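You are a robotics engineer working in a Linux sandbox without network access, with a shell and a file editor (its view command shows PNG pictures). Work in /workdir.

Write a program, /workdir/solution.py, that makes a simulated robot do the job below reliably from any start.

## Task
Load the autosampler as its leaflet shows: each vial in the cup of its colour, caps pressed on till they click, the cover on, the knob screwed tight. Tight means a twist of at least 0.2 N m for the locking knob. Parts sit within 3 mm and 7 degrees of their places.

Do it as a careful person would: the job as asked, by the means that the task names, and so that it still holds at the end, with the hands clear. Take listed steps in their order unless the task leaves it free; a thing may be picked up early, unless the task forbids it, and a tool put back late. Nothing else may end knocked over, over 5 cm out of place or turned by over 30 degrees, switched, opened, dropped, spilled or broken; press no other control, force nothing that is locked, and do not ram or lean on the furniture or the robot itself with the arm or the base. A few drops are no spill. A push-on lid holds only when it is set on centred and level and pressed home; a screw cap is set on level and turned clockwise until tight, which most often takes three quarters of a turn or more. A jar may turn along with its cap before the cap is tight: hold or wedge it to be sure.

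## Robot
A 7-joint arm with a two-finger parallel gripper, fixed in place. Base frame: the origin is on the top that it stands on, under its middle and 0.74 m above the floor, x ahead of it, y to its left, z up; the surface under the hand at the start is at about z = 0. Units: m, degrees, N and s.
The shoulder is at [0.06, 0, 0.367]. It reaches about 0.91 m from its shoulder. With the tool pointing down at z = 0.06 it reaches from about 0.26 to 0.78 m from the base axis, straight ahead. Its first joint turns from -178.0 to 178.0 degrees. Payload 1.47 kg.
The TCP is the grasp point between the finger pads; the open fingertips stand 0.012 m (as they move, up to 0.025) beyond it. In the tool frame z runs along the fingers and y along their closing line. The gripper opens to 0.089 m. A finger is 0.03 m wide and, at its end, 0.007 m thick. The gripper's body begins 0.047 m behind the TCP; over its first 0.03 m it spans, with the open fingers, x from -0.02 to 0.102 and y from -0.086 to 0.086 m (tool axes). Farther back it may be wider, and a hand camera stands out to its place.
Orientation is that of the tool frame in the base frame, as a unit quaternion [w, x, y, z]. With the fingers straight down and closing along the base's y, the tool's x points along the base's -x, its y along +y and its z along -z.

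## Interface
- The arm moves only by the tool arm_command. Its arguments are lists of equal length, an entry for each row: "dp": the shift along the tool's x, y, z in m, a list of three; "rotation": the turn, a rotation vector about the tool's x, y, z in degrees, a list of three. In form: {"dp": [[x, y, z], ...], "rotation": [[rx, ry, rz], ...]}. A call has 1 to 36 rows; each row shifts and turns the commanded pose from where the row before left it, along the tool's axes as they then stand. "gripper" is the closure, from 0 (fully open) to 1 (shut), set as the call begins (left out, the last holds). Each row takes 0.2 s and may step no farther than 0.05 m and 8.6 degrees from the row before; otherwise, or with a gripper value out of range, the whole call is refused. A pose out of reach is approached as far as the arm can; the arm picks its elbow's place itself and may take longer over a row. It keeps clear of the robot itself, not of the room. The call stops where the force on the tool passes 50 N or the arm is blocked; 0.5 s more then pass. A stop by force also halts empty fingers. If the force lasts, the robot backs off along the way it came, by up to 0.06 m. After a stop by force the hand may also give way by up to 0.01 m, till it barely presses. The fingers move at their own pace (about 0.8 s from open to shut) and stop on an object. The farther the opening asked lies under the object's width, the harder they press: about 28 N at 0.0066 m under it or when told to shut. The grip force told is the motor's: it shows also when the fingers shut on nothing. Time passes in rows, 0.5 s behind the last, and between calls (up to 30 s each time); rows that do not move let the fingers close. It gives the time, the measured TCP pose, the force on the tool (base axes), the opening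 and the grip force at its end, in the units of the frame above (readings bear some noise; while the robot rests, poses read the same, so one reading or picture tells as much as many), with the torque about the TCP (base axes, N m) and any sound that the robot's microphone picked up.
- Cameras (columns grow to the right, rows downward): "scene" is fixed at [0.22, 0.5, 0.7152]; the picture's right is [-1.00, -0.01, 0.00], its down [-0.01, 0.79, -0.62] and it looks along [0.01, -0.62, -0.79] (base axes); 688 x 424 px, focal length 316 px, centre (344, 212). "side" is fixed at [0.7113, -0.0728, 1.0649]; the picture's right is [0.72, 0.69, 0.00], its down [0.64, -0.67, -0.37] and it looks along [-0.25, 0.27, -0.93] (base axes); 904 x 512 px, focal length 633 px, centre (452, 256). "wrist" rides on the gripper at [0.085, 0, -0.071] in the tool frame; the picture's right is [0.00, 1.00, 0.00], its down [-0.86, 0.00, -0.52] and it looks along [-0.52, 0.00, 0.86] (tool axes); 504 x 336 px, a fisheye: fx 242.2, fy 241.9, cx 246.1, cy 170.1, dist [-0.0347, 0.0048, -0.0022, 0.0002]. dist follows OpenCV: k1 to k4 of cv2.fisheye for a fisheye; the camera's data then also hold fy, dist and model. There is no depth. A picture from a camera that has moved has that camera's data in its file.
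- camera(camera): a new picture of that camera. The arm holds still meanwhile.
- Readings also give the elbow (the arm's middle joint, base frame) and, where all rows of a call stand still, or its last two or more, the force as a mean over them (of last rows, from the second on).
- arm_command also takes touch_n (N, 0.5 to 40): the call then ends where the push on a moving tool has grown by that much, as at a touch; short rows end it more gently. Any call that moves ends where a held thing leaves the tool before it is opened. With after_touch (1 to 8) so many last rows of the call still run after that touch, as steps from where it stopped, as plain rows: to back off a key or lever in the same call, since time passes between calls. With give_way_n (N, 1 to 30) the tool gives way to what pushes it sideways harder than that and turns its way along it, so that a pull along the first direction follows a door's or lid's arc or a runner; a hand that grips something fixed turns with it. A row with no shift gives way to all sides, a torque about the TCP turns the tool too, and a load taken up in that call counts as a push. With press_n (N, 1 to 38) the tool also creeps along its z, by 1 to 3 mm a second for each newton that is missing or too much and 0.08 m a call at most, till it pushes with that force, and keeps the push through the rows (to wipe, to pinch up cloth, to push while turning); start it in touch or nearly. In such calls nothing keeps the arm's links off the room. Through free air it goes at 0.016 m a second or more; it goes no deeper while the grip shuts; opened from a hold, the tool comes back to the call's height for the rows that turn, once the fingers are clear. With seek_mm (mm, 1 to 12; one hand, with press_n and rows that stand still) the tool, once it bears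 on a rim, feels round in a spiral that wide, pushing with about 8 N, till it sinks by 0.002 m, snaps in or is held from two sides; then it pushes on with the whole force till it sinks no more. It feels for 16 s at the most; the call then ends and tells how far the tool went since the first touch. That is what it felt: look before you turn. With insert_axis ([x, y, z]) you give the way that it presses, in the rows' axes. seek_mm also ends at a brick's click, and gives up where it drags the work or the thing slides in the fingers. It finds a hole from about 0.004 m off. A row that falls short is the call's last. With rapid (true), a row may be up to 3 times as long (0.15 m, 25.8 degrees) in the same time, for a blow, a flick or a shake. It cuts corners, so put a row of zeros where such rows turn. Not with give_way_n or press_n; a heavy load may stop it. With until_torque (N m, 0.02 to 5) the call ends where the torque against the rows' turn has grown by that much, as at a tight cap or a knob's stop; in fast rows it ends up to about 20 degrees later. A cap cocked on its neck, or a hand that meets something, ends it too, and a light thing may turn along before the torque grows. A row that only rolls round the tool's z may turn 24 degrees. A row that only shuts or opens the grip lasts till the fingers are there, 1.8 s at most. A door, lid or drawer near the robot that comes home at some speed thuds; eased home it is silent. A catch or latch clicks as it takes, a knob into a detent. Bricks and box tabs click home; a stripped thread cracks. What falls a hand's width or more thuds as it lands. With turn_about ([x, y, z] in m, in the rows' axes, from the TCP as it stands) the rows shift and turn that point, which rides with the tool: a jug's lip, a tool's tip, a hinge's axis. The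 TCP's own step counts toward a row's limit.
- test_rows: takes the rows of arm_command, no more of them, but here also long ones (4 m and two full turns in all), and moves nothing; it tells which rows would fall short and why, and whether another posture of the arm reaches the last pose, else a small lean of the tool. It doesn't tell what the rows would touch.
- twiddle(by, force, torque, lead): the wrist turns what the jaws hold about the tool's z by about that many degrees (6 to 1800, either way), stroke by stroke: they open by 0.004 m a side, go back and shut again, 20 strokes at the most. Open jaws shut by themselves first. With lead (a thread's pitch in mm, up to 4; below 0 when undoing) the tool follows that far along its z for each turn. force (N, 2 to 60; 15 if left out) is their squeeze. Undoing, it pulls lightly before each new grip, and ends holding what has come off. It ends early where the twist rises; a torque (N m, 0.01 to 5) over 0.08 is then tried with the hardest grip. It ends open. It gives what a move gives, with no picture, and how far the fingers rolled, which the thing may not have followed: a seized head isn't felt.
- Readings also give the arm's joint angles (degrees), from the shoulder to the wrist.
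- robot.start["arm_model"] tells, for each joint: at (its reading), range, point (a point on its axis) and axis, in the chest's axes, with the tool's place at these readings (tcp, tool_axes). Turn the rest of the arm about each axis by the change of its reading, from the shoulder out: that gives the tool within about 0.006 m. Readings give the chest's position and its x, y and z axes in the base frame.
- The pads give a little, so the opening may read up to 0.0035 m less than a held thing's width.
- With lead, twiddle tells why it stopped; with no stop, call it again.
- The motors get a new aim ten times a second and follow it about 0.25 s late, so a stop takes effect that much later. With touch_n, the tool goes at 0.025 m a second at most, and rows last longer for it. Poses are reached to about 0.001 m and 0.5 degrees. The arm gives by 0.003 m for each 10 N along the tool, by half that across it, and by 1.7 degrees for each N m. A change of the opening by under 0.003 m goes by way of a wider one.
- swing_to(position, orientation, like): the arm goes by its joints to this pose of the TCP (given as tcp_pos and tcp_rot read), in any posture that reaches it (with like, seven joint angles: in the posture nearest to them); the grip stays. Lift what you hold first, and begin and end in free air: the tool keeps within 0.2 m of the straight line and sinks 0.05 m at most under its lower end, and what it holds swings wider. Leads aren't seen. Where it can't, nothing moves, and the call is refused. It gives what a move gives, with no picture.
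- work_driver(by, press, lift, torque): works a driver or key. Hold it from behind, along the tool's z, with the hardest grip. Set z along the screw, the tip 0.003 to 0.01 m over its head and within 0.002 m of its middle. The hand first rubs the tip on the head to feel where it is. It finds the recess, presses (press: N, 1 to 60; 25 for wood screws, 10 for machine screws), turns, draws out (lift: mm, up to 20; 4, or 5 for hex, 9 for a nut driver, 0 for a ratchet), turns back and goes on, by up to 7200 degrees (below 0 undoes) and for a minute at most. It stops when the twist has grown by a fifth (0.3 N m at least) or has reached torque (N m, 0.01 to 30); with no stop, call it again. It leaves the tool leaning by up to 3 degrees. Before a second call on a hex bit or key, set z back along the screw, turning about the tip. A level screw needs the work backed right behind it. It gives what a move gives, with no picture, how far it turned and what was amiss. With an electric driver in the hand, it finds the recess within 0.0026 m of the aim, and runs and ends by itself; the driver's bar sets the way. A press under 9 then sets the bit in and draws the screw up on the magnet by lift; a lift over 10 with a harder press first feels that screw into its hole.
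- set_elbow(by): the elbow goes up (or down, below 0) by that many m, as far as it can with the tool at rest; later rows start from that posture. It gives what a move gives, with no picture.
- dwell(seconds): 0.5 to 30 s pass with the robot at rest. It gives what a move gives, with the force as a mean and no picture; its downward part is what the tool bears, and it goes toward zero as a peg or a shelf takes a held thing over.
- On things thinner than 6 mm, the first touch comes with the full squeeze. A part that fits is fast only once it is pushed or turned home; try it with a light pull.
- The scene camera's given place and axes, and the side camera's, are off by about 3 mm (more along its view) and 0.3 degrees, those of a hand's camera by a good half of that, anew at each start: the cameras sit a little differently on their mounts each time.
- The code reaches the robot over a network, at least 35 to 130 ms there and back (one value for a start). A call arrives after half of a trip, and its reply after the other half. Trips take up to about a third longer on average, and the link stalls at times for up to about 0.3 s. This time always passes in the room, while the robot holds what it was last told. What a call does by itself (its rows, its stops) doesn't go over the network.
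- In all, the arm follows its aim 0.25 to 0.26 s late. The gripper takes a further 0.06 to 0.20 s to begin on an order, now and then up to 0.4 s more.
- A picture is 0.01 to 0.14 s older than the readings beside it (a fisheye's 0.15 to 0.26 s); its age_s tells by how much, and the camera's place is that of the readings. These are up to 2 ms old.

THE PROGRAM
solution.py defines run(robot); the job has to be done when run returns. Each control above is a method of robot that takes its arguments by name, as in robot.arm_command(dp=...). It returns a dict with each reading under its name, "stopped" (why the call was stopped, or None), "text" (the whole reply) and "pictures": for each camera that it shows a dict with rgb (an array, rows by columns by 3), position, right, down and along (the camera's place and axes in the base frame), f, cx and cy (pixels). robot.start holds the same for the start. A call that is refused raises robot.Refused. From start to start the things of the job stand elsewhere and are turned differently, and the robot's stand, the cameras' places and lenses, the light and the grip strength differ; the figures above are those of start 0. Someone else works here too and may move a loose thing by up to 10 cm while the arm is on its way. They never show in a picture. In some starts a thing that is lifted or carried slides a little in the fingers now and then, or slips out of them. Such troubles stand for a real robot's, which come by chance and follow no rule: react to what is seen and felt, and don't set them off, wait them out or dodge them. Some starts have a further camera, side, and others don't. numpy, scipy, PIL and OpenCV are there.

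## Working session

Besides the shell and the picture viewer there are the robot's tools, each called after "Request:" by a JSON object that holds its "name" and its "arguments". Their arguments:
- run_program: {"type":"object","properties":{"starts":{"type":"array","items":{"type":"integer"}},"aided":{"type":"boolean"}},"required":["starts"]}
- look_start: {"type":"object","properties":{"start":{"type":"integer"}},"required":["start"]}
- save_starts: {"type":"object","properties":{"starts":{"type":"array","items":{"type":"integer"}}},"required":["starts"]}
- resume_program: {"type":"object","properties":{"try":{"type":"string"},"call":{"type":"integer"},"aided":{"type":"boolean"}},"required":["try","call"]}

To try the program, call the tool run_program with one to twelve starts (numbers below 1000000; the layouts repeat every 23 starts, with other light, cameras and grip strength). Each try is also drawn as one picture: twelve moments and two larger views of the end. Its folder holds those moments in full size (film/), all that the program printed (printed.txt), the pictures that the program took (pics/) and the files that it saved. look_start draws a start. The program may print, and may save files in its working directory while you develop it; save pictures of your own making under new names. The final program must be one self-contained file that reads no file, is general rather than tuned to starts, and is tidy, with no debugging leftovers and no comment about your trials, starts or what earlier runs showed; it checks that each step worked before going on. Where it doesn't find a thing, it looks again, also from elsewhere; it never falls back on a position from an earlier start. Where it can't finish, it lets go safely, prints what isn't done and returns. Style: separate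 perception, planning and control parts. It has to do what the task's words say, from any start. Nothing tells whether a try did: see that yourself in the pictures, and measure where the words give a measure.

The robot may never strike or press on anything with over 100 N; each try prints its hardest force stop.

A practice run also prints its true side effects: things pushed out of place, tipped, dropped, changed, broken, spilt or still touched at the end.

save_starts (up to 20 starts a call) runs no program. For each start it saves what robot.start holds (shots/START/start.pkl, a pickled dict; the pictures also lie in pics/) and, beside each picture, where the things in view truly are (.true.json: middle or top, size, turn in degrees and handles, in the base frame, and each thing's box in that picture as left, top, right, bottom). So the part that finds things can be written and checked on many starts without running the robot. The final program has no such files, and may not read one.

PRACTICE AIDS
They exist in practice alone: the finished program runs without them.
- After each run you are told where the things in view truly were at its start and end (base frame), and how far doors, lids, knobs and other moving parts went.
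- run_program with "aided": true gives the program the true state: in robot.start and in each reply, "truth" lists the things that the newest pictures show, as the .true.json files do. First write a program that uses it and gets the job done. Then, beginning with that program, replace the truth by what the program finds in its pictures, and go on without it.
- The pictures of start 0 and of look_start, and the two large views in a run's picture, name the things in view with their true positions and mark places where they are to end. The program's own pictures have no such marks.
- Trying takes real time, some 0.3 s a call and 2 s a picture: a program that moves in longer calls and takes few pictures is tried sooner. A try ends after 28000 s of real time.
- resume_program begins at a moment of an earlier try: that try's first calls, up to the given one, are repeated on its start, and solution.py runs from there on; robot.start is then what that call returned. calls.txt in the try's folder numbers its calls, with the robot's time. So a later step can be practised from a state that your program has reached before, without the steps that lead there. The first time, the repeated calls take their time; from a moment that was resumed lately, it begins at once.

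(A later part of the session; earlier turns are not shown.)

Request:
{"name": "resume_program", "arguments": {"try": "047_start411", "call": 51}}

```text
start 411: the program ran to its end; ended at 171 s after 1 calls; force stops 0; side effects: as wheel is still touched; picture: runs/051_start411/film.png
truly, at the start (base frame, m): vial carousel middle [0.655, -0.4, 0.039], turned 180.0 degrees; blank vial middle [0.396, -0.242, 0.032], turned -116.0 degrees; standard vial middle [0.671, -0.065, 0.026], turned -86.0 degrees; autosampler vial middle [0.537, -0.202, 0.032], turned -172.0 degrees; autosampler vial middle [0.614, -0.158, 0.026], turned 173.0 degrees; autosampler vial middle [0.745, -0.264, 0.032], turned -104.0 degrees; autosampler vial middle [0.491, -0.137, 0.026], turned -60.0 degrees; autosampler vial middle [0.644, -0.235, 0.032], turned -98.0 degrees; standard vial middle [0.486, -0.237, 0.032], turned -4.0 degrees; carousel cover middle [0.255, -0.4, 0.015], turned -180.0 degrees; snap cap middle [0.341, -0.201, 0.012], turned 130.0 degrees; snap cap middle [0.448, -0.198, 0.012], turned 99.0 degrees; snap cap middle [0.042, -0.236, 0.006], turned -20.0 degrees; snap cap middle [0.4, -0.129, 0.006], turned -85.0 degrees; snap cap middle [0.071, -0.497, 0.006], turned 2.0 degrees; snap cap middle [0.275, -0.064, 0.006], turned 21.0 degrees
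truly, at the end (base frame, m): vial carousel middle [0.45, -0.374, 0.103], turned 178.0 degrees; blank vial middle [0.396, -0.242, 0.032], turned -116.0 degrees; standard vial middle [0.671, -0.065, 0.026], turned -86.0 degrees; autosampler vial middle [0.537, -0.202, 0.032], turned -172.0 degrees; autosampler vial middle [0.614, -0.158, 0.026], turned 173.0 degrees; autosampler vial middle [0.745, -0.264, 0.032], turned -104.0 degrees; autosampler vial middle [0.491, -0.137, 0.026], turned -60.0 degrees; autosampler vial middle [0.644, -0.235, 0.032], turned -98.0 degrees; standard vial middle [0.486, -0.237, 0.032], turned -4.0 degrees; carousel cover middle [0.255, -0.4, 0.015], turned -180.0 degrees; snap cap middle [0.341, -0.201, 0.012], turned 130.0 degrees; snap cap middle [0.448, -0.198, 0.012], turned 99.0 degrees; snap cap middle [0.042, -0.236, 0.006], turned -20.0 degrees; snap cap middle [0.4, -0.129, 0.006], turned -85.0 degrees; snap cap middle [0.071, -0.497, 0.006], turned 2.0 degrees; snap cap middle [0.275, -0.064, 0.006], turned 21.0 degrees
clock: 170.8
tcp_pos: [0.4507, -0.3679, 0.1423]
tcp_rot: [0.003, 0.978, -0.208, 0.011]
ft_force: [-3.4, -6.7, -3.3]
mean force: [-2.35, -6.32, -2.99]
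wrist_torque: [-0.06, 0.06, 0.01]
finger_gap: 0.0433
grip_force: 3.3
joint angles: [-35.5, 27.2, -8.2, 114.0, 6.6, 38.0, -24.0]
elbow: [0.2003, -0.1094, 0.6048]
joints allow a turn about the tool's z of: [230.0, -190.0]
chest position: [0.0, -0.0, 0.3671]
chest axes: [[1.0, 0.0, 0.0], [0.0, 1.0, 0.0001], [0.0, -0.0001, 1.0]]
```

```bash
cd /workdir && ls runs/047_start411/film runs/051_start411/pics; python3 - <<'EOF'
import json,glob
from PIL import Image
for f in sorted(glob.glob('/workdir/runs/047_start411/pics/*wrist.json'))[17:27]:
    j=json.load(open(f)); print(f[-14:], {k:j[k] for k in j if k in('position','age_s','clock')})
fs=[f'/workdir/runs/047_start411/pics/{n}_wrist.png' for n in ('061','070','073','075')]+glob.glob('/workdir/runs/050_start411/pics/*wrist.png')[-1:]+sorted(glob.glob('/workdir/runs/051_start411/pics/*wrist.png'))[-1:]
print(fs)
ims=[Image.open(f) for f in fs]
W,H=ims[0].size
m=Image.new('RGB',(W*3,H*2))
for i,im in enumerate(ims): m.paste(im,((i%3)*W,(i//3)*H))
m.save('/workdir/tmp/m1.png')
EOF
```

```text
runs/047_start411/film:
00_0s.png
01_21s.png
02_37s.png
03_62s.png
04_84s.png
05_129s.png
06_176s.png
07_241s.png
08_311s.png
09_377s.png
10_473s.png
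11_549s.png

runs/051_start411/pics:
072_wrist.json
072_wrist.png
052_wrist.json {'position': [0.7331, -0.4331, 0.2051], 'age_s': 0.183}
058_wrist.json {'position': [0.7338, -0.4314, 0.1355], 'age_s': 0.172}
061_wrist.json {'position': [0.5281, -0.4063, 0.2805], 'age_s': 0.182}
070_wrist.json {'position': [0.5268, -0.4011, 0.2153], 'age_s': 0.169}
073_wrist.json {'position': [0.4571, -0.5023, 0.2458], 'age_s': 0.169}
075_wrist.json {'position': [0.4835, -0.3731, 0.2892], 'age_s': 0.2}
078_wrist.json {'position': [0.4193, -0.497, 0.2697], 'age_s': 0.172}
080_wrist.json {'position': [0.567, -0.4867, 0.2444], 'age_s': 0.196}
082_wrist.json {'position': [0.5701, -0.3395, 0.2692], 'age_s': 0.173}
083_wrist.json {'position': [0.5701, -0.3396, 0.2692], 'age_s': 0.2}
['/workdir/runs/047_start411/pics/061_wrist.png', '/workdir/runs/047_start411/pics/070_wrist.png', '/workdir/runs/047_start411/pics/073_wrist.png', '/workdir/runs/047_start411/pics/075_wrist.png', '/workdir/runs/050_start411/pics/071_wrist.png', '/workdir/runs/051_start411/pics/072_wrist.png']
```

View /workdir/tmp/m1.png

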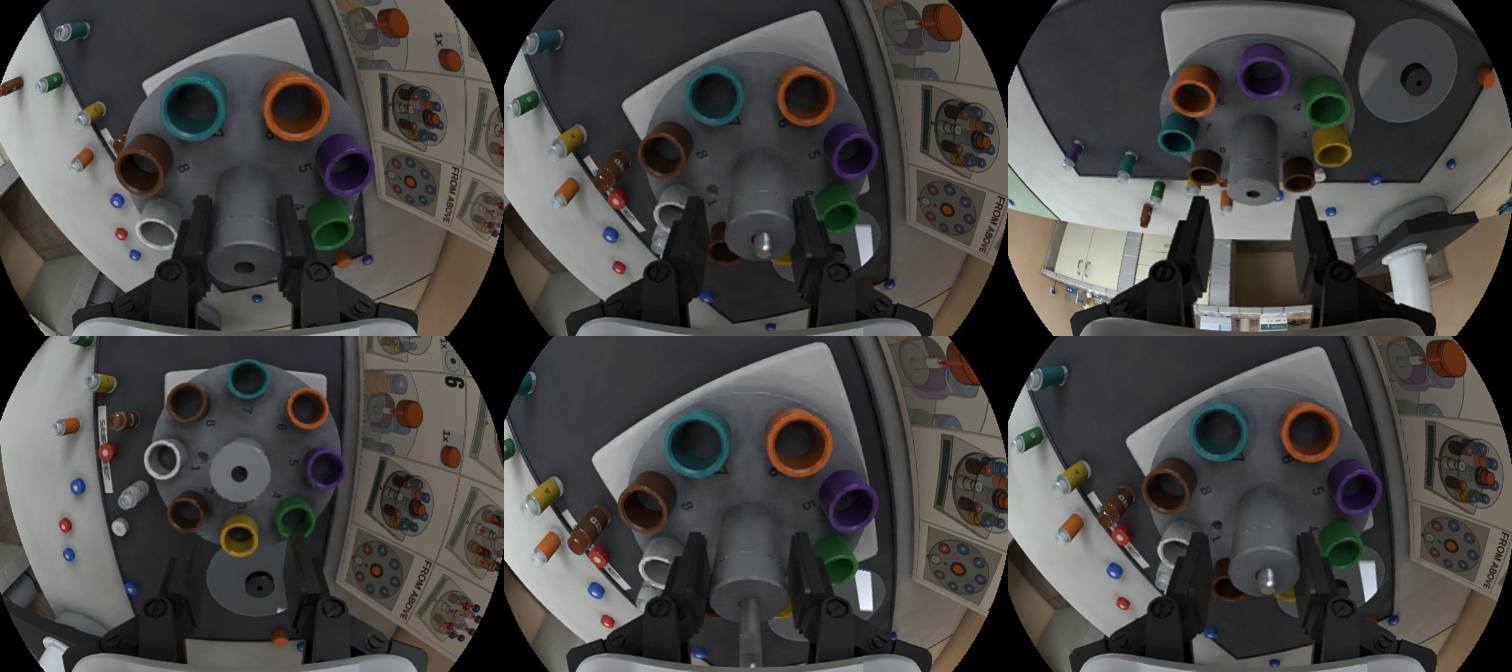

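```bash
cd /workdir && cat > solution.py <<'EOF'
import numpy as np
from scipy.spatial.transform import Rotation
def run(robot):
    def show(tag,r):
        print(tag, r["clock"], r["tcp_pos"], r["tcp_rot"], r["ft_force"], r.get("mean force"), r["finger_gap"], r.get("stopped"), [l for l in r["text"].split("\n") if l.startswith(("stopped","the tool"))])
        return r
    r=show("start",robot.start)
    w,x,y,z=r["tcp_rot"]
    R=Rotation.from_quat([x,y,z,w]).as_matrix()
    up=R.T@np.array([0,0,1.])
    Z=[0,0,0]
    show("zero1",robot.arm_command(dp=[Z],rotation=[Z]))
    show("zero3",robot.arm_command(dp=[Z]*3,rotation=[Z]*3))
    show("open",robot.arm_command(dp=[Z],rotation=[Z],gripper=0.525))
    for k in range(3):
        show("up2",robot.arm_command(dp=[(up*0.002).tolist(),Z,Z],rotation=[Z]*3))
EOF
grep -h seek_mm runs/*/log.txt | grep -v "commanded pose is now the measured" | cut -c1-330 | head -30; grep -h seek_mm runs/*/log.txt | wc -l; grep -h seek_mm runs/*/log.txt | grep -o "'stopped in row [0-9]*': .*" | sort | uniq -c
```

```text
  #26 226.8 arm_c n3 {'press_n': 10, 'seek_mm': 4} -> [450.6 325.9 145.2] r-11 t0.6 F [-0.34, 0.04, 6.94] Tz -0.02 g38.9/28 q3=4 {'the tool went since the first touch': [-0.0006, 0.001, -0.0002]}
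  #77 220.5 arm_c n3 {'press_n': 8.0, 'seek_mm': 4.0} -> [494.6 282.5 106. ] r-23 t-0.2 F [-1.7 -0.2  7.3] g21.6/28 q3=-16 {'the tool went since the first touch': [0.0006, -0.0004, -0.0001]}
  #144 378.5 arm_c n3 {'press_n': 8.0, 'seek_mm': 4.0} -> [386.4 320.9 106.7] r1 t1.6 F [ 0.2 -0.7  7.1] g21.5/29 q3=-34 {'the tool went since the first touch': [-0.0034, -0.005, 0.0001]}
  #78 223.1 arm_c n3 {'press_n': 8.0, 'seek_mm': 4.0} -> [315.5 448.5 106.2] r-5 t1.0 F [-0.8 -1.1  7.2] g22.1/26 q3=-4 {'the tool went since the first touch': [0.0003, -0.0044, 0.0]}
  #314 706.2 arm_c n3 {'press_n': 8.0, 'seek_mm': 4.0} -> [374.5 515.4 134.9] r3 t0.5 F [ 0.  -0.3  8. ] g23.3/26 q3=-11 {'the tool went since the first touch': [0.0001, 0.0008, -0.0002]}
  #321 731.4 arm_c n3 {'press_n': 8.0, 'seek_mm': 4.0} -> [374.8 512.7 135.2] r3 t0.6 F [-0.2 -0.3  7.9] g23.3/26 q3=-9 {'the tool went since the first touch': [0.0007, -0.0002, -0.0001]}
  #328 756.7 arm_c n3 {'press_n': 8.0, 'seek_mm': 4.0} -> [375.1 513.8 134.5] r2 t0.3 F [-0.2 -0.2  7.9] g23.3/26 q3=-7 {'the tool went since the first touch': [0.0005, 0.0, -0.0001]}
  #346 806.4 arm_c n3 {'press_n': 8.0, 'seek_mm': 4.0} -> [374.8 513.4 134.3] r2 t0.1 F [-0.1 -0.4  7.9] g23.4/26 q3=-4 {'the tool went since the first touch': [-0.0001, 0.0009, -0.0001]}
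  #353 831.5 arm_c n3 {'press_n': 8.0, 'seek_mm': 4.0} -> [374.7 512.1 134.5] r2 t-0.2 F [-0.3 -0.2  7.8] g23.4/26 q3=-2 {'the tool went since the first touch': [0.0008, 0.0003, -0.0001]}
  #360 857.0 arm_c n3 {'press_n': 8.0, 'seek_mm': 4.0} -> [375.2 513.6 134.3] r2 t-0.1 F [-0.  -0.3  7.9] g23.4/26 q3=-1 {'the tool went since the first touch': [-0.0003, 0.0009, -0.0001]}
  #381 909.7 arm_c n3 {'press_n': 8.0, 'seek_mm': 4.0} -> [375.3 512.4 134.2] r2 t0.4 F [-0.1 -0.7  7.8] g23.6/26 q3=1 {'the tool went since the first touch': [0.0006, -0.0002, -0.0002]}
  #388 935.0 arm_c n3 {'press_n': 8.0, 'seek_mm': 4.0} -> [377.3 514.1 133.9] r2 t-0.1 F [-0.3 -0.4  7.8] g23.6/26 q3=2 {'the tool went since the first touch': [0.0001, 0.0004, -0.0002]}
  #395 960.6 arm_c n3 {'press_n': 8.0, 'seek_mm': 4.0} -> [376.9 513.1 134.1] r0 t0.3 F [-0.3 -0.4  7.8] g23.6/26 q3=3 {'the tool went since the first touch': [-0.0001, -0.0001, -0.0002]}
  #54 170.7 arm_c n3 {'press_n': 8.0, 'seek_mm': 4.0} -> [ 501.2 -324.9  120.5] r7 t7.6 F [-0.1 -1.3  5.1] g31.1/28 q3=0 {'the tool went since the first touch': [0.0, 0.0004, -0.0004]}
  #49 169.4 arm_c n3 {'press_n': 8.0, 'seek_mm': 4.0} -> [378.5 450.9 110.3] r-30 t-29.3 F [ 1.  -0.1  4. ] g31.4/22 q3=-5 {'the tool went since the first touch': [-0.0012, 0.0001, -0.0009]}
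  #65 194.0 arm_c n3 {'press_n': 8.0, 'seek_mm': 4.0} -> [316.2 449.9 106.4] r-6 t0.4 F [-1.3 -1.   7.2] g21.6/28 q3=6 {'the tool went since the first touch': [0.0001, -0.0025, -0.0001]}
  #80 228.6 arm_c n3 {'press_n': 8.0, 'seek_mm': 4.0} -> [452.1 -19.7 105. ] r-2 t0.4 F [-0.8  0.3  7.2] g21.6/28 q3=14 {'the tool went since the first touch': [-0.0004, -0.0022, 0.0]}
  #136 319.2 arm_c n3 {'press_n': 8.0, 'seek_mm': 4.0} -> [ 499.2 -385.4  106.1] r9 t0.5 F [-0.8  0.4  7.2] g21.5/21 q3=13 {'the tool went since the first touch': [-0.005, -0.001, -0.0002]}
  #225 511.5 arm_c n3 {'press_n': 8.0, 'seek_mm': 4.0} -> [521.9  51.9 126.5] r-14 t0.1 F [-0.6 -0.4  7.6] g23.4/28 q3=4 {'the tool went since the first touch': [-0.0054, -0.0027, -0.0068]}
  #264 593.4 arm_c n3 {'press_n': 8.0, 'seek_mm': 4.0} -> [593.2  -6.5 129.4] r1 t1.0 F [0.1 0.2 7.8] g23.8/25 q3=7 {'the tool went since the first touch': [0.0044, 0.0013, -0.0022]}
  #397 900.4 arm_c n3 {'press_n': 8.0, 'seek_mm': 4.0} -> [583.1 108.7 133.7] r1 t0.5 F [-0.5  0.4  7.9] g23.8/24 q3=25 {'the tool went since the first touch': [-0.0015, -0.0007, -0.0005]}
  #287 644.8 arm_c n3 {'press_n': 8.0, 'seek_mm': 4.0} -> [543.2   6.7 126.1] r7 t0.0 F [-1.1  0.4  7.6] g23.3/28 q3=-29 {'the tool went since the first touch': [-0.0039, -0.0023, -0.0065]}
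  #358 800.0 arm_c n3 {'press_n': 8.0, 'seek_mm': 4.0} -> [649.   53.2 126.2] r-12 t0.3 F [-0.1 -1.2  7.6] g23.2/28 q3=-12 {'the tool went since the first touch': [0.0003, -0.0003, -0.0065]}
  #47 154.5 arm_c n3 {'press_n': 8.0, 'seek_mm': 4.0} -> [582.6 120.8 169.5] r10 t1.0 F [1.2 0.5 7.9] g0.2/21 q3=10 {'the tool went since the first touch': [-0.0015, -0.0042, 0.0]}
  #183 428.5 arm_c n3 {'press_n': 8.0, 'seek_mm': 4.0} -> [584.3 183.1 105.6] r11 t0.6 F [-0.3 -0.9  7.2] g22.1/28 q3=8 {'the tool went since the first touch': [0.0011, -0.002, 0.0]}
  #510 1152.3 arm_c n3 {'press_n': 8.0, 'seek_mm': 4.0} -> [583.3 124.5 145.2] r8 t-0.8 F [-0.6 -0.6  6.2] g38.8/28 q3=13 {'the tool went since the first touch': [-0.0002, 0.0002, 0.0]}
  #397 896.9 arm_c n3 {'press_n': 8.0, 'seek_mm': 4.0} -> [584.   51.6 149. ] r-29 t-0.0 F [-0.  -0.6  6.8] g38.8/28 q3=2 {'the tool went since the first touch': [-0.0011, 0.0, 0.0]}
  #487 1217.5 arm_c n3 {'press_n': 8.0, 'seek_mm': 4.0} -> [581.8  54.1 143.7] r-28 t0.9 F [-1.  -0.1  6.3] g38.9/28 q3=16 {'the tool went since the first touch': [-0.0007, 0.0014, -0.0004]}
  #111 287.1 arm_c n3 {'press_n': 8.0, 'seek_mm': 4.0} -> [579.6  -7.5 109.8] r-35 t0.7 F [-0.9  0.5  7.6] g21.5/24 q3=0 {'the tool went since the first touch': [-0.0056, -0.0014, 0.0001]}
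  #47 159.3 arm_c n3 {'press_n': 8.0, 'seek_mm': 4.0} -> [582.5 123.6 107.7] r9 t8.7 F [0.3 0.  4.1] g31.0/27 q3=9 {'the tool went since the first touch': [-0.0009, 0.0, -0.0007]}
141
     99 'stopped in row 3': 'it sank and bears again, or is held from two sides; the commanded pose is now the measured one'}
```

Request:
{"name": "resume_program", "arguments": {"try": "047_start411", "call": 49}}

```text
start 411: the program ran to its end; ended at 174 s after 6 calls; force stops 0; side effects: as wheel is still touched; picture: runs/052_start411/film.png
truly, at the start (base frame, m): vial carousel middle [0.655, -0.4, 0.039], turned 180.0 degrees; blank vial middle [0.396, -0.242, 0.032], turned -116.0 degrees; standard vial middle [0.671, -0.065, 0.026], turned -86.0 degrees; autosampler vial middle [0.537, -0.202, 0.032], turned -172.0 degrees; autosampler vial middle [0.614, -0.158, 0.026], turned 173.0 degrees; autosampler vial middle [0.745, -0.264, 0.032], turned -104.0 degrees; autosampler vial middle [0.491, -0.137, 0.026], turned -60.0 degrees; autosampler vial middle [0.644, -0.235, 0.032], turned -98.0 degrees; standard vial middle [0.486, -0.237, 0.032], turned -4.0 degrees; carousel cover middle [0.255, -0.4, 0.015], turned -180.0 degrees; snap cap middle [0.341, -0.201, 0.012], turned 130.0 degrees; snap cap middle [0.448, -0.198, 0.012], turned 99.0 degrees; snap cap middle [0.042, -0.236, 0.006], turned -20.0 degrees; snap cap middle [0.4, -0.129, 0.006], turned -85.0 degrees; snap cap middle [0.071, -0.497, 0.006], turned 2.0 degrees; snap cap middle [0.275, -0.064, 0.006], turned 21.0 degrees
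truly, at the end (base frame, m): vial carousel middle [0.45, -0.374, 0.081], turned 179.0 degrees; blank vial middle [0.396, -0.242, 0.032], turned -116.0 degrees; standard vial middle [0.671, -0.065, 0.026], turned -86.0 degrees; autosampler vial middle [0.537, -0.202, 0.032], turned -172.0 degrees; autosampler vial middle [0.614, -0.158, 0.026], turned 173.0 degrees; autosampler vial middle [0.745, -0.264, 0.032], turned -104.0 degrees; autosampler vial middle [0.491, -0.137, 0.026], turned -60.0 degrees; autosampler vial middle [0.644, -0.235, 0.032], turned -98.0 degrees; standard vial middle [0.486, -0.237, 0.032], turned -4.0 degrees; carousel cover middle [0.255, -0.4, 0.015], turned 180.0 degrees; snap cap middle [0.341, -0.201, 0.012], turned 130.0 degrees; snap cap middle [0.448, -0.198, 0.012], turned 99.0 degrees; snap cap middle [0.042, -0.236, 0.006], turned -20.0 degrees; snap cap middle [0.4, -0.129, 0.006], turned -85.0 degrees; snap cap middle [0.071, -0.497, 0.006], turned 2.0 degrees; snap cap middle [0.275, -0.064, 0.006], turned 21.0 degrees
start 166.3 [0.45, -0.3742, 0.1053] [0.007, 0.979, -0.205, 0.013] [-5.0, -13.5, 4.4] [-0.02, -0.86, 4.0] 0.0313 None ['the tool went since the first touch: [-0.0007, 0.0011, -0.0008]']
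zero1 167.1 [0.4501, -0.3741, 0.1053] [0.008, 0.979, -0.205, 0.013] [-4.1, -12.9, 4.9] [-3.93, -13.0, 4.79] 0.0313 None []
zero3 168.3 [0.4501, -0.3741, 0.1053] [0.008, 0.979, -0.205, 0.013] [-3.3, -13.0, 5.1] [-3.87, -13.01, 4.73] 0.0313 None []
open 170.2 [0.4501, -0.3741, 0.1054] [0.007, 0.979, -0.205, 0.012] [0.7, -1.1, 0.3] [0.11, -0.46, -0.62] 0.042 None []
up2 171.4 [0.4526, -0.3689, 0.1041] [0.006, 0.978, -0.207, 0.013] [-1.6, -6.5, 0.8] [-0.9, -5.93, 0.97] 0.0432 None []
up2 172.7 [0.4525, -0.3688, 0.1041] [0.005, 0.978, -0.206, 0.013] [-0.3, -6.8, -0.5] [-0.32, -7.51, -1.42] 0.0432 None []
up2 173.9 [0.4522, -0.3684, 0.1046] [0.005, 0.978, -0.207, 0.012] [-0.1, -8.3, -3.5] [-0.53, -8.35, -3.38] 0.0436 None []
```

```bash
cd /workdir && cat > solution.py <<'EOF'
import numpy as np
from scipy.spatial.transform import Rotation
def run(robot):
    def show(tag,r):
        print(tag, r["clock"], r["tcp_pos"], r["tcp_rot"], r["ft_force"], r.get("mean force"), r["finger_gap"], r.get("stopped"), [l for l in r["text"].split("\n") if l.startswith(("stopped","the tool"))])
        return r
    r=show("start",robot.start)
    w,x,y,z=r["tcp_rot"]
    R=Rotation.from_quat([x,y,z,w]).as_matrix()
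    up=R.T@np.array([0,0,1.])
    Z=[0,0,0]
    show("give",robot.arm_command(dp=[Z]*4,rotation=[Z]*4,give_way_n=1.0))
    show("zero3",robot.arm_command(dp=[Z]*3,rotation=[Z]*3))
    show("open",robot.arm_command(dp=[Z],rotation=[Z],gripper=0.525))
    for k in range(2):
        show("up2",robot.arm_command(dp=[(up*0.002).tolist(),Z,Z],rotation=[Z]*3))
EOF
grep -h -A4 seek_mm runs/0[34]*/log.txt | awk '/seek_mm/{p=($0 !~ /commanded pose is now the measured/)} p' | cut -c1-230 | head -60
```

```text
  #487 1217.5 arm_c n3 {'press_n': 8.0, 'seek_mm': 4.0} -> [581.8  54.1 143.7] r-28 t0.9 F [-1.  -0.1  6.3] g38.9/28 q3=16 {'the tool went since the first touch': [-0.0007, 0.0014, -0.0004]}
  #488 1219.1 arm_c n1 {'gripper': 0.433} -> [582.   53.9 143.7] r-28 t0.9 F [-0.1 -0.1  0.1] g50.4/0 q3=16 
  #489 1221.5 arm_c n9  -> [579.4  54.6 183.2] r-28 t0.9 F [-0.2 -0.4  0.1] g50.4/0 q3=17 
  #490 picture 138 rerr [-0.2  0.4 -0.4] pose-aim [0.5 0.5 0.1]
seated cover was [582.8  53.5 114. ] d [0.2 0.3 0. ] rot [0. 0. 0.] score 0.88
--
  #111 287.1 arm_c n3 {'press_n': 8.0, 'seek_mm': 4.0} -> [579.6  -7.5 109.8] r-35 t0.7 F [-0.9  0.5  7.6] g21.5/24 q3=0 {'the tool went since the first touch': [-0.0056, -0.0014, 0.0001]}
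  #112 289.0 arm_c n6  -> [579.8  -7.3 123.1] r-36 t-0.5 F [ 5.8  4.9 -2.4] g21.5/24 q3=0 
TROUBLE it does not go on
SLOT green vial at cup 4
  #113 294.8 arm_c n25  -> [423.3   7.4  83.9] r-2 t-0.9 F [ 0.4  0.1 -0.3] g21.5/24 q3=2 
--
  #47 159.3 arm_c n3 {'press_n': 8.0, 'seek_mm': 4.0} -> [582.5 123.6 107.7] r9 t8.7 F [0.3 0.  4.1] g31.0/27 q3=9 {'the tool went since the first touch': [-0.0009, 0.0, -0.0007]}
  #48 161.3 arm_c n1 {'gripper': 0.525} -> [582.3 123.4 107.7] r9 t8.7 F [ 0.  -0.  -0.6] g42.1/0 q3=9 
  #49 163.7 arm_c n9  -> [580.9 124.3 148.3] r9 t8.0 F [ 0.1 -0.2  0. ] g42.1/0 q3=11 
  #50 picture 20 rerr [-0.5 -0.2 -0.1] pose-aim [-0.3  0.1 -1. ]
seated carousel was [582.7 123.5  48. ] d [-0.3 -0.3  0. ] rot [0.  0.  0.6] score 0.78
--
  #95 254.0 arm_c n3 {'press_n': 8.0, 'seek_mm': 4.0} -> [ 405.7 -333.6  109.4] r-6 t0.8 F [-0.3  0.9  7.6] g21.6/28 q3=-20 {'the tool went since the first touch': [-0.0019, -0.0001, -0.0002]}
  #96 255.8 arm_c n6  -> [ 406.1 -332.3  125. ] r-8 t-0.1 F [ 2.4 -1.7 -0.9] g21.6/28 q3=-21 
TROUBLE it does not go on
SLOT brown vial at cup 2
  #97 261.0 arm_c n22  -> [ 348.7 -213.4   82.1] r7 t-0.5 F [ 0.4 -0.2 -0.2] g21.6/28 q3=-16 
--
  #107 282.4 arm_c n3 {'press_n': 8.0, 'seek_mm': 4.0} -> [ 391.8 -376.2  106.8] r15 t0.1 F [-1.   0.1  7. ] g21.5/28 q3=-16 {'the tool went since the first touch': [-0.0003, 0.0016, 0.0]}
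  #108 283.6 arm_c n1 {'gripper': 0.637} -> [ 392.7 -375.8  105. ] r15 t0.1 F [-0.4 -0.3  0.9] g32.6/0 q3=-15 
  #109 286.0 arm_c n9  -> [ 392.9 -375.2  150.3] r14 t0.1 F [-0.3  0.4  0.2] g32.6/0 q3=-18 
  #110 picture 36 rerr [ 1.2 -0.8 -0.1] pose-aim [ 0.5  0.2 -0.5]
seated yellow vial was [ 391.5 -377.    56. ] d [0.4 0.8 0. ] rot [0. 0. 0.] score 0.75
--
  #136 341.4 arm_c n3 {'press_n': 8.0, 'seek_mm': 4.0} -> [ 499.3 -386.1  106.4] r-0 t0.4 F [-0.9  1.6  7.2] g21.5/28 q3=-4 {'the tool went since the first touch': [-0.001, 0.0, 0.0]}
  #137 342.8 arm_c n1 {'gripper': 0.637} -> [ 498.9 -385.9  106.4] r-0 t0.3 F [ 0.2 -0.2  0. ] g32.2/0 q3=-4 
  #138 345.1 arm_c n9  -> [ 493.2 -389.5  146.5] r1 t-0.1 F [-0.1  0.1  0.2] g32.2/0 q3=-4 
  #139 picture 44 rerr [-0.7 -0.3 -0.2] pose-aim [ 0.2  0.2 -0.2]
seated purple vial was [ 499.5 -385.9   56. ] d [-0.   0.6  0. ] rot [0. 0. 0.] score 0.69
--
  #195 468.6 arm_c n3 {'press_n': 8.0, 'seek_mm': 4.0} -> [ 539.1 -283.2  105.5] r16 t1.7 F [-0.6  0.4  7.1] g21.9/28 q3=-2 {'the tool went since the first touch': [-0.0029, 0.0003, 0.0001]}
  #196 470.0 arm_c n1 {'gripper': 0.637} -> [ 539.1 -282.8  105.4] r17 t1.7 F [-0.2 -0.1  0.2] g32.6/0 q3=-2 
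  #197 472.4 arm_c n9  -> [ 531.5 -286.5  142.8] r17 t0.6 F [-0.3 -0.3  0.2] g32.7/0 q3=-3 
  #198 picture 58 rerr [-0.9 -0.   0.1] pose-aim [-0.3  0.1  0.2]
seated brown vial was [ 541.3 -283.2   56. ] d [-0.2  0.8  0. ] rot [0. 0. 0.] score 0.60
--
  #47 161.4 arm_c n3 {'press_n': 8.0, 'seek_mm': 4.0} -> [373.7 449.8 107.6] r13 t8.9 F [ 0.1 -0.4  4. ] g31.1/26 q3=5 {'the tool went since the first touch': [-0.0011, -0.0004, -0.001]}
  #48 163.2 arm_c n1 {'gripper': 0.525} -> [373.7 449.5 107.7] r13 t9.0 F [ 0.4  0.  -0.7] g42.0/0 q3=5 
  #49 165.6 arm_c n9  -> [368.8 450.5 146.4] r13 t8.5 F [-0.   0.4 -0.1] g42.0/0 q3=6 
  #50 picture 20 rerr [-0.3 -0.5  0.1] pose-aim [ 0.2 -0.3  0.2]
seated carousel was [373.9 449.4  48. ] d [ 0.1 -0.   0. ] rot [0. 0. 1.] score 0.75
--
  #47 162.5 arm_c n3 {'press_n': 8.0, 'seek_mm': 4.0} -> [584.1  53.7 105.3] r16 t1.7 F [-0.1 -0.8  4. ] g31.2/28 q3=14 {'the tool went since the first touch': [-0.0008, 0.0, -0.0006]}
  #48 164.2 arm_c n1 {'gripper': 0.525} -> [583.9  53.6 105.3] r17 t1.7 F [ 0.  -0.3  0. ] g42.0/0 q3=14 
  #49 166.5 arm_c n9  -> [581.7  58.1 144.5] r16 t1.1 F [-0.2 -0.  -0. ] g42.0/0 q3=16 
  #50 picture 20 rerr [0.9 0.6 0.1] pose-aim [-0.2  0.1  0.3]
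seated carousel was [584.3  53.1  48. ] d [-0.2  0.2  0. ] rot [0.  0.  0.3] score 0.72
--
  #197 452.0 arm_c n3 {'press_n': 8.0, 'seek_mm': 4.0} -> [583.4 182.4 106.2] r36 t0.7 F [-0.4 -0.7  7.2] g22.0/28 q3=10 {'the tool went since the first touch': [-0.0008, -0.0022, 0.0]}
  #198 453.6 arm_c n1 {'gripper': 0.637} -> [583.1 181.9 106.2] r37 t0.5 F [-0.4  0.2  0.2] g32.3/0 q3=10 
  #199 456.0 arm_c n9  -> [582.2 177.  144. ] r36 t0.3 F [-0.2  0.   0.3] g32.3/0 q3=11 
  #200 picture 58 rerr [ 1.2  0.6 -0.1] pose-aim [-0.1  0.1 -0.1]
seated brown vial was [583.4 184.3  56. ] d [ 0.  -0.8  0. ] rot [0. 0. 0.] score 0.67
--
```

Request:
{"name": "resume_program", "arguments": {"try": "047_start411", "call": 49}}

```text
start 411: the program ran to its end; ended at 174 s after 5 calls; force stops 0; side effects: as wheel is still touched; picture: runs/053_start411/film.png
truly, at the start (base frame, m): vial carousel middle [0.655, -0.4, 0.039], turned 180.0 degrees; blank vial middle [0.396, -0.242, 0.032], turned -116.0 degrees; standard vial middle [0.671, -0.065, 0.026], turned -86.0 degrees; autosampler vial middle [0.537, -0.202, 0.032], turned -172.0 degrees; autosampler vial middle [0.614, -0.158, 0.026], turned 173.0 degrees; autosampler vial middle [0.745, -0.264, 0.032], turned -104.0 degrees; autosampler vial middle [0.491, -0.137, 0.026], turned -60.0 degrees; autosampler vial middle [0.644, -0.235, 0.032], turned -98.0 degrees; standard vial middle [0.486, -0.237, 0.032], turned -4.0 degrees; carousel cover middle [0.255, -0.4, 0.015], turned -180.0 degrees; snap cap middle [0.341, -0.201, 0.012], turned 130.0 degrees; snap cap middle [0.448, -0.198, 0.012], turned 99.0 degrees; snap cap middle [0.042, -0.236, 0.006], turned -20.0 degrees; snap cap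 middle [0.4, -0.129, 0.006], turned -85.0 degrees; snap cap middle [0.071, -0.497, 0.006], turned 2.0 degrees; snap cap middle [0.275, -0.064, 0.006], turned 21.0 degrees
truly, at the end (base frame, m): vial carousel middle [0.45, -0.374, 0.081], turned 179.0 degrees; blank vial middle [0.396, -0.242, 0.032], turned -116.0 degrees; standard vial middle [0.671, -0.065, 0.026], turned -86.0 degrees; autosampler vial middle [0.537, -0.202, 0.032], turned -172.0 degrees; autosampler vial middle [0.614, -0.158, 0.026], turned 173.0 degrees; autosampler vial middle [0.745, -0.264, 0.032], turned -104.0 degrees; autosampler vial middle [0.491, -0.137, 0.026], turned -60.0 degrees; autosampler vial middle [0.644, -0.235, 0.032], turned -98.0 degrees; standard vial middle [0.486, -0.237, 0.032], turned -4.0 degrees; carousel cover middle [0.255, -0.4, 0.015], turned 180.0 degrees; snap cap middle [0.341, -0.201, 0.012], turned 130.0 degrees; snap cap middle [0.448, -0.198, 0.012], turned 99.0 degrees; snap cap middle [0.042, -0.236, 0.006], turned -20.0 degrees; snap cap middle [0.4, -0.129, 0.006], turned -85.0 degrees; snap cap middle [0.071, -0.497, 0.006], turned 2.0 degrees; snap cap middle [0.275, -0.064, 0.006], turned 21.0 degrees
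start 166.3 [0.45, -0.3742, 0.1053] [0.007, 0.979, -0.205, 0.013] [-5.0, -13.5, 4.4] [-0.02, -0.86, 4.0] 0.0313 None ['the tool went since the first touch: [-0.0007, 0.0011, -0.0008]']
give 167.7 [0.4501, -0.3741, 0.1053] [0.008, 0.979, -0.205, 0.013] [-4.1, -12.9, 4.9] [-3.91, -12.97, 4.77] 0.0313 None []
zero3 168.9 [0.4501, -0.3741, 0.1053] [0.008, 0.979, -0.205, 0.012] [-3.9, -13.1, 5.0] [-3.82, -12.7, 4.83] 0.0313 None []
open 171.0 [0.4501, -0.3741, 0.1054] [0.008, 0.979, -0.205, 0.012] [0.7, -1.1, 0.3] [0.03, -0.38, -0.49] 0.042 None []
up2 172.2 [0.4523, -0.3688, 0.1037] [0.006, 0.978, -0.207, 0.013] [-1.5, -6.3, 0.9] [-1.06, -5.35, 1.18] 0.0432 None []
up2 173.5 [0.4521, -0.3687, 0.104] [0.005, 0.978, -0.206, 0.013] [0.2, -7.2, -1.9] [0.08, -7.88, -2.78] 0.0432 None []
```

```bash
cd /workdir && cat > tmp/probe.py <<'EOF'
import numpy as np
from scipy.spatial.transform import Rotation
def run(robot):
    def show(tag,r):
        print(tag, r["clock"], r["tcp_pos"], r["tcp_rot"], r["ft_force"], r.get("mean force"), r["finger_gap"], r.get("stopped"), [l for l in r["text"].split("\n") if l.startswith(("stopped","the tool"))])
        return r
    r=show("start",robot.start)
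    w,x,y,z=r["tcp_rot"]
    R=Rotation.from_quat([x,y,z,w]).as_matrix()
    up=R.T@np.array([0,0,1.])
    Z=[0,0,0]
    CANDIDATE
    show("open",robot.arm_command(dp=[Z],rotation=[Z],gripper=0.525))
    for k in range(2):
        show("up2",robot.arm_command(dp=[(up*0.002).tolist(),Z,Z],rotation=[Z]*3))
EOF
sed 's/CANDIDATE/show("swing",robot.swing_to(position=r["tcp_pos"],orientation=r["tcp_rot"],like=r["joint angles"]))/' tmp/probe.py > solution.py
```

```text
(no output)
```

Request:
{"name": "resume_program", "arguments": {"try": "047_start411", "call": 49}}

```text
start 411: the program ran to its end; ended at 171 s after 4 calls; force stops 0; side effects: none; picture: runs/054_start411/film.png
truly, at the start (base frame, m): vial carousel middle [0.655, -0.4, 0.039], turned 180.0 degrees; blank vial middle [0.396, -0.242, 0.032], turned -116.0 degrees; standard vial middle [0.671, -0.065, 0.026], turned -86.0 degrees; autosampler vial middle [0.537, -0.202, 0.032], turned -172.0 degrees; autosampler vial middle [0.614, -0.158, 0.026], turned 173.0 degrees; autosampler vial middle [0.745, -0.264, 0.032], turned -104.0 degrees; autosampler vial middle [0.491, -0.137, 0.026], turned -60.0 degrees; autosampler vial middle [0.644, -0.235, 0.032], turned -98.0 degrees; standard vial middle [0.486, -0.237, 0.032], turned -4.0 degrees; carousel cover middle [0.255, -0.4, 0.015], turned -180.0 degrees; snap cap middle [0.341, -0.201, 0.012], turned 130.0 degrees; snap cap middle [0.448, -0.198, 0.012], turned 99.0 degrees; snap cap middle [0.042, -0.236, 0.006], turned -20.0 degrees; snap cap middle [0.4, -0.129, 0.006], turned -85.0 degrees; snap cap middle [0.071, -0.497, 0.006], turned 2.0 degrees; snap cap middle [0.275, -0.064, 0.006], turned 21.0 degrees
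truly, at the end (base frame, m): vial carousel middle [0.45, -0.375, 0.081], turned 179.0 degrees; blank vial middle [0.396, -0.242, 0.032], turned -116.0 degrees; standard vial middle [0.671, -0.065, 0.026], turned -86.0 degrees; autosampler vial middle [0.537, -0.202, 0.032], turned -172.0 degrees; autosampler vial middle [0.614, -0.158, 0.026], turned 173.0 degrees; autosampler vial middle [0.745, -0.264, 0.032], turned -104.0 degrees; autosampler vial middle [0.491, -0.137, 0.026], turned -60.0 degrees; autosampler vial middle [0.644, -0.235, 0.032], turned -98.0 degrees; standard vial middle [0.486, -0.237, 0.032], turned -4.0 degrees; carousel cover middle [0.255, -0.4, 0.015], turned 180.0 degrees; snap cap middle [0.341, -0.201, 0.012], turned 130.0 degrees; snap cap middle [0.448, -0.198, 0.012], turned 99.0 degrees; snap cap middle [0.042, -0.236, 0.006], turned -20.0 degrees; snap cap middle [0.4, -0.129, 0.006], turned -85.0 degrees; snap cap middle [0.071, -0.497, 0.006], turned 2.0 degrees; snap cap middle [0.275, -0.064, 0.006], turned 21.0 degrees
start 166.3 [0.45, -0.3742, 0.1053] [0.007, 0.979, -0.205, 0.013] [-5.0, -13.5, 4.4] [-0.02, -0.86, 4.0] 0.0313 None ['the tool went since the first touch: [-0.0007, 0.0011, -0.0008]']
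swing 167.1 [0.45, -0.3742, 0.1053] [0.007, 0.979, -0.205, 0.013] [0.7, -1.5, -1.6] None 0.0313 None []
open 168.3 [0.45, -0.3742, 0.1053] [0.007, 0.979, -0.205, 0.013] [0.4, -0.6, -0.2] [0.04, -0.19, -0.39] 0.042 None []
up2 169.6 [0.45, -0.3743, 0.1073] [0.007, 0.979, -0.205, 0.013] [0.4, 0.3, 0.5] [-0.17, 0.0, 0.29] 0.042 None []
up2 170.8 [0.4494, -0.3752, 0.1094] [0.007, 0.979, -0.205, 0.013] [0.6, -0.6, 0.3] [-0.02, -0.21, 0.22] 0.042 None []
```

```bash
cd /workdir && sed 's/CANDIDATE/show("press",robot.arm_command(dp=[Z],rotation=[Z],press_n=3.0))/' tmp/probe.py > solution.py
```

```text
(no output)
```

Request:
{"name": "resume_program", "arguments": {"try": "047_start411", "call": 49}}

```text
start 411: the program ran to its end; ended at 172 s after 4 calls; force stops 0; side effects: as wheel is still touched; picture: runs/055_start411/film.png
truly, at the start (base frame, m): vial carousel middle [0.655, -0.4, 0.039], turned 180.0 degrees; blank vial middle [0.396, -0.242, 0.032], turned -116.0 degrees; standard vial middle [0.671, -0.065, 0.026], turned -86.0 degrees; autosampler vial middle [0.537, -0.202, 0.032], turned -172.0 degrees; autosampler vial middle [0.614, -0.158, 0.026], turned 173.0 degrees; autosampler vial middle [0.745, -0.264, 0.032], turned -104.0 degrees; autosampler vial middle [0.491, -0.137, 0.026], turned -60.0 degrees; autosampler vial middle [0.644, -0.235, 0.032], turned -98.0 degrees; standard vial middle [0.486, -0.237, 0.032], turned -4.0 degrees; carousel cover middle [0.255, -0.4, 0.015], turned -180.0 degrees; snap cap middle [0.341, -0.201, 0.012], turned 130.0 degrees; snap cap middle [0.448, -0.198, 0.012], turned 99.0 degrees; snap cap middle [0.042, -0.236, 0.006], turned -20.0 degrees; snap cap middle [0.4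, -0.129, 0.006], turned -85.0 degrees; snap cap middle [0.071, -0.497, 0.006], turned 2.0 degrees; snap cap middle [0.275, -0.064, 0.006], turned 21.0 degrees
truly, at the end (base frame, m): vial carousel middle [0.45, -0.374, 0.081], turned 179.0 degrees; blank vial middle [0.396, -0.242, 0.032], turned -116.0 degrees; standard vial middle [0.671, -0.065, 0.026], turned -86.0 degrees; autosampler vial middle [0.537, -0.202, 0.032], turned -172.0 degrees; autosampler vial middle [0.614, -0.158, 0.026], turned 173.0 degrees; autosampler vial middle [0.745, -0.264, 0.032], turned -104.0 degrees; autosampler vial middle [0.491, -0.137, 0.026], turned -60.0 degrees; autosampler vial middle [0.644, -0.235, 0.032], turned -98.0 degrees; standard vial middle [0.486, -0.237, 0.032], turned -4.0 degrees; carousel cover middle [0.255, -0.4, 0.015], turned 180.0 degrees; snap cap middle [0.341, -0.201, 0.012], turned 130.0 degrees; snap cap middle [0.448, -0.198, 0.012], turned 99.0 degrees; snap cap middle [0.042, -0.236, 0.006], turned -20.0 degrees; snap cap middle [0.4, -0.129, 0.006], turned -85.0 degrees; snap cap middle [0.071, -0.497, 0.006], turned 2.0 degrees; snap cap middle [0.275, -0.064, 0.006], turned 21.0 degrees
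start 166.3 [0.45, -0.3742, 0.1053] [0.007, 0.979, -0.205, 0.013] [-5.0, -13.5, 4.4] [-0.02, -0.86, 4.0] 0.0313 None ['the tool went since the first touch: [-0.0007, 0.0011, -0.0008]']
press 167.1 [0.45, -0.3741, 0.1053] [0.008, 0.979, -0.205, 0.013] [-2.4, -14.7, 0.7] None 0.0313 None []
open 169.0 [0.4501, -0.3741, 0.1054] [0.008, 0.979, -0.205, 0.012] [0.6, -0.1, 0.4] [0.12, -0.37, -0.38] 0.0421 None []
up2 170.2 [0.4525, -0.3689, 0.105] [0.005, 0.978, -0.206, 0.013] [-0.8, -6.8, -0.6] [-0.43, -6.47, -0.09] 0.0433 None []
up2 171.4 [0.4521, -0.3688, 0.1055] [0.005, 0.978, -0.206, 0.013] [-0.2, -7.8, -2.1] [0.25, -7.39, -2.4] 0.0433 None []
```

```bash
cd /workdir && sed 's/CANDIDATE/show("elbow",robot.set_elbow(by=0.01))/' tmp/probe.py > solution.py
```

```text
(no output)
```

Request:
{"name": "resume_program", "arguments": {"try": "047_start411", "call": 49}}

```text
start 411: the program ran to its end; ended at 172 s after 4 calls; force stops 0; side effects: as wheel is still touched; picture: runs/056_start411/film.png
truly, at the start (base frame, m): vial carousel middle [0.655, -0.4, 0.039], turned 180.0 degrees; blank vial middle [0.396, -0.242, 0.032], turned -116.0 degrees; standard vial middle [0.671, -0.065, 0.026], turned -86.0 degrees; autosampler vial middle [0.537, -0.202, 0.032], turned -172.0 degrees; autosampler vial middle [0.614, -0.158, 0.026], turned 173.0 degrees; autosampler vial middle [0.745, -0.264, 0.032], turned -104.0 degrees; autosampler vial middle [0.491, -0.137, 0.026], turned -60.0 degrees; autosampler vial middle [0.644, -0.235, 0.032], turned -98.0 degrees; standard vial middle [0.486, -0.237, 0.032], turned -4.0 degrees; carousel cover middle [0.255, -0.4, 0.015], turned -180.0 degrees; snap cap middle [0.341, -0.201,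 0.012], turned 130.0 degrees; snap cap middle [0.448, -0.198, 0.012], turned 99.0 degrees; snap cap middle [0.042, -0.236, 0.006], turned -20.0 degrees; snap cap middle [0.4, -0.129, 0.006], turned -85.0 degrees; snap cap middle [0.071, -0.497, 0.006], turned 2.0 degrees; snap cap middle [0.275, -0.064, 0.006], turned 21.0 degrees
truly, at the end (base frame, m): vial carousel middle [0.45, -0.374, 0.081], turned 179.0 degrees; blank vial middle [0.396, -0.242, 0.032], turned -116.0 degrees; standard vial middle [0.671, -0.065, 0.026], turned -86.0 degrees; autosampler vial middle [0.537, -0.202, 0.032], turned -172.0 degrees; autosampler vial middle [0.614, -0.158, 0.026], turned 173.0 degrees; autosampler vial middle [0.745, -0.264, 0.032], turned -104.0 degrees; autosampler vial middle [0.491, -0.137, 0.026], turned -60.0 degrees; autosampler vial middle [0.644, -0.235, 0.032], turned -98.0 degrees; standard vial middle [0.486, -0.237, 0.032], turned -4.0 degrees; carousel cover middle [0.255, -0.4, 0.015], turned 180.0 degrees; snap cap middle [0.341, -0.201, 0.012], turned 130.0 degrees; snap cap middle [0.448, -0.198, 0.012], turned 99.0 degrees; snap cap middle [0.042, -0.236, 0.006], turned -20.0 degrees; snap cap middle [0.4, -0.129, 0.006], turned -85.0 degrees; snap cap middle [0.071, -0.497, 0.006], turned 2.0 degrees; snap cap middle [0.275, -0.064, 0.006], turned 21.0 degrees
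start 166.3 [0.45, -0.3742, 0.1053] [0.007, 0.979, -0.205, 0.013] [-5.0, -13.5, 4.4] [-0.02, -0.86, 4.0] 0.0313 None ['the tool went since the first touch: [-0.0007, 0.0011, -0.0008]']
elbow 167.2 [0.4501, -0.3741, 0.1053] [0.008, 0.979, -0.205, 0.013] [-4.1, -12.9, 4.8] None 0.0313 None []
open 169.1 [0.4501, -0.3741, 0.1054] [0.007, 0.979, -0.205, 0.013] [-0.2, 0.4, -0.1] [0.31, -0.32, -0.29] 0.0421 None []
up2 170.3 [0.4519, -0.3688, 0.1035] [0.005, 0.978, -0.206, 0.012] [-1.6, -5.5, 0.2] [-1.24, -5.17, 0.72] 0.0433 None []
up2 171.6 [0.4519, -0.3688, 0.1036] [0.004, 0.978, -0.206, 0.013] [-1.1, -6.5, -1.2] [-0.61, -6.14, -1.53] 0.0433 None []
```

```bash
cd /workdir && grep -n "def plan_route" -A48 dev/p4_plan.py; grep -n "def plan_grasp" -A45 dev/p4_plan.py; grep -n "def support" -A16 dev/p2_view.py; cat tmp/ed.py
```

```text
266:def plan_route(kinematics, surroundings, start, goal, body):
267-    """Rows to a goal: straight there, or else by way of a pose in front of the station."""
268-    path = plan_travel(kinematics, surroundings, start, goal, body)
269-    for height in (0.24, 0.33):
270-        if path is None:
271-            stop = waiting_pose(surroundings.station[:3, 3], height)
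272-            legs = [plan_travel(kinematics, surroundings, *ends, body) for ends in ((start, stop), (stop, goal))]
273-            path = legs[0] + legs[1] if all(legs) else None
274-    return path
275-
276-
277-def grip_width(part, tool):
278-    """How wide a part is between the pads: across it, or from end to end."""
279-    return part.shape.height if abs(part.pose[:3, 2] @ tool[:3, 1]) > 0.7 else GRIP_WIDTH[part.kind]
280-
281-
282-def grasp_pose(part, yaw, tilt, inset=None, lift=0.0):
283-    """The tool pose that closes on a part.
284-
285-    The fingertips' lowest corner stands at the grip's height plus a lift, and an inset beyond the part's middle.
286-    """
287-    if inset is None:
288-        insets = (0.016, 0.008, 0.0035, 0.002) if part.colour else (0.016, 0.013, 0.006, 0.004)
289-        inset = np.interp(abs(tilt), (0.0, 7.5, 27.0, RIGHTING_TILT), insets)
290-    side = 1.0 if tilt >= 0.0 else -1.0
291-    rise = part.shape.radius if part.lean == 90.0 else part.shape.height / 2
292-    height = lift + (GRIP_HEIGHT[part.kind] if part.lean == 0.0 else LOWEST_GRIP)
293-    tool = tool_pose(part.middle + (height - rise) * UP - side * inset * heading(yaw), yaw, tilt)
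294-    if part.lean == 0.0:
295-        slant = part.pose[:3, :3] @ turn(z=-bearing(part.pose[:3, 0]))
296-        tool = frame(part.middle, slant) @ shifted(tool, -part.middle)
297-    return tool @ frame([side * PAD_HALF_WIDTH, 0.0, -fingertip(grip_width(part, tool))])
298-
299-
300-def plain_grasps(part, yaws, tilts):
301-    """(cost, tool pose) pairs; an upright hand is the cheapest."""
302-    return [(1.5 * abs(tilt) + 70.0 * (tilt != 0.0), grasp_pose(part, yaw, tilt)) for yaw, tilt in grid(yaws, tilts)]
303-
304-
305-def edge_grasps(part, yaws):
306-    """(cost, tool pose) pairs that use only an edge of the pads, for a part that lies close to something."""
307-    widest = part.shape.radius + 0.001 if part.lean == 90.0 else part.shape.solids[0][4]
308-    grasps = []
309-    for yaw, tilt, inset, lift in grid(yaws, EVERY_TILT, (0.003, 0.010, 0.016, 0.022, 0.028), (0.0, 0.004)):
310-        bite = widest - LOWEST_GRIP - lift - inset * np.tan(np.radians(abs(tilt)))
311-        if bite > 0.0025 and inset < 0.029 * np.cos(np.radians(tilt)):
312-            grasps.append((abs(tilt) + 2e4 * max(0.0, 0.008 - bite), grasp_pose(part, yaw, tilt, inset, lift)))
313-    return grasps
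314-
346:def plan_grasp(kinematics, surroundings, part, seat):
347-    """A grasp and its lean, as in grasp_choices; None if there is none.
348-
349-    The carousel and the cover are not turned in the hand, so their grasp has to reach the seat as well.
350-    """
351-    def judge(tools):
352-        cost = crowding(best_gap(surroundings, tools[0], part)[1])
353-        return cost + (crowding(surroundings.hand_clearance(tools[2:], 0.05), 0.003) if tools[2:] else 0.0)
354-
355-    for grasps, lean in grasp_choices(part):
356-        options = [(cost, [tool, backed_off(tool, HOVER)]) for cost, tool in grasps]
357-        if lean is None and not part.colour:
358-            for _, tools in options:
359-                home = seat @ inverse(part.pose) @ tools[0]
360-                tools += [home, raised(home, ENTRY[part.kind] - HOME[part.kind] + 0.03)]
361-        found = best_pose(kinematics, options, judge)
362-        if found:
363-            return found[0], lean
364-    return None
365-
366-
367-def plan_release(kinematics, surroundings, width, options, least=0.002):
368-    """The best of some lists of tool poses to let go of a part, which is done in the first pose."""
369-    found = best_pose(kinematics, [(0.0, tools) for tools in options], lambda tools: crowding(
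370-        surroundings.hand_clearance(tools, width + RELEASE), least))
371-    return found and found[0]
372-
373-
374-def free_spots(station, parts, part, reach, count=8):
375-    """Level spots, about so far from the shoulder, where there is room to set a part down; the handiest first.
376-
377-    They lie a little off the part's place, so that a new try sees it afresh, and for a white one on the dark tray.
378-    """
379-    local = grid(np.arange(-0.42, 0.43, 0.02), np.arange(-0.34, 0.11, 0.02), [0.0])
380-    x, y, _ = local.T
381-    beyond_tray = np.maximum.reduce([TRAY[0] - x, x - TRAY[1], TRAY[2] - y, y - TRAY[3]])
382-    spots = apply(station, local)
383-    spots[:, 2] = floor_under(station, spots)
384-    room = np.min([np.maximum(abs(x), abs(y)) - HOUSING_HALF - 0.02, LEAFLET_FOOT - 0.03 - y]
385-                  + [np.linalg.norm((spots - other.middle)[:, :2], axis=1) - other.shape.radius for other in parts], 0)
386-    room, radius = room - part.shape.radius, np.linalg.norm((spots - SHOULDER)[:, :2], axis=1)
387-    cost = (abs(np.linalg.norm(spots - part.middle, axis=1) - 0.05) + 4.0 * np.maximum(0.06 - room, 0.0)
388-            + 4.0 * np.maximum(abs(radius - reach) - 0.11, 0.0) + 0.4 * (beyond_tray > 0) * (part.colour == "white"))
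389-    cost[(abs(beyond_tray) < part.shape.radius + 0.025) | (room < 0.015)] = np.inf
390-    chosen = []
391-    while len(chosen) < count and np.isfinite(cost.min()):
212:def support(shape, pose, views, others):
213-    """Less than 1 where the views show only fragments of an outline, which may match anything."""
214-    return min(sum(outline(shape, pose, view, others)[2] for view in views) / 1.3, 1.0)
215-
216-
217-def skin_points(skin, pose, view, others):
218-    """The points of a skin that face a camera and show in its picture."""
219-    outward = np.array([heading(angle) for angle in range(0, 360, 15)])
220-    points = apply(pose, np.concatenate([radius * outward + z * UP for radius, z, _ in skin]))
221-    normals = np.concatenate([np.tile(UP, (24, 1)) if up else outward for _, _, up in skin]) @ pose[:3, :3].T
222-    return points[((unit(view.eye - points) * normals).sum(1) > 0.35) & unobstructed(view, points, others)]
223-
224-
225-def colour_share(shape, pose, views, colour, shifts=NO_SHIFT, others=()):
226-    """How much of a shape's skin shows in a colour, for each shift."""
227-    hits = [sample(view.tint(colour), view.project_shifted(skin_points(shape.skin, pose, view, others), shifts))
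228-            for view in views]
class F:
    def __init__(s,p): s.p='/workdir/dev/'+p; s.s=open(s.p).read()
    def rep(s,a,b):
        assert s.s.count(a)==1,(s.s.count(a),a); s.s=s.s.replace(a,b); open(s.p,'w').write(s.s); return s
    def between(s,a,b,new):
        i=s.s.index(a); k=s.s.index(b,i); s.s=s.s[:i]+new+s.s[k:]; open(s.p,'w').write(s.s); return s
P0,P1,P2,P3,P4,P5,P6=[F(x) for x in ('p0_head.py','p1_dims.py','p2_view.py','p3_parts.py','p4_plan.py','p5_ctrl.py','p6_job.py')]
```

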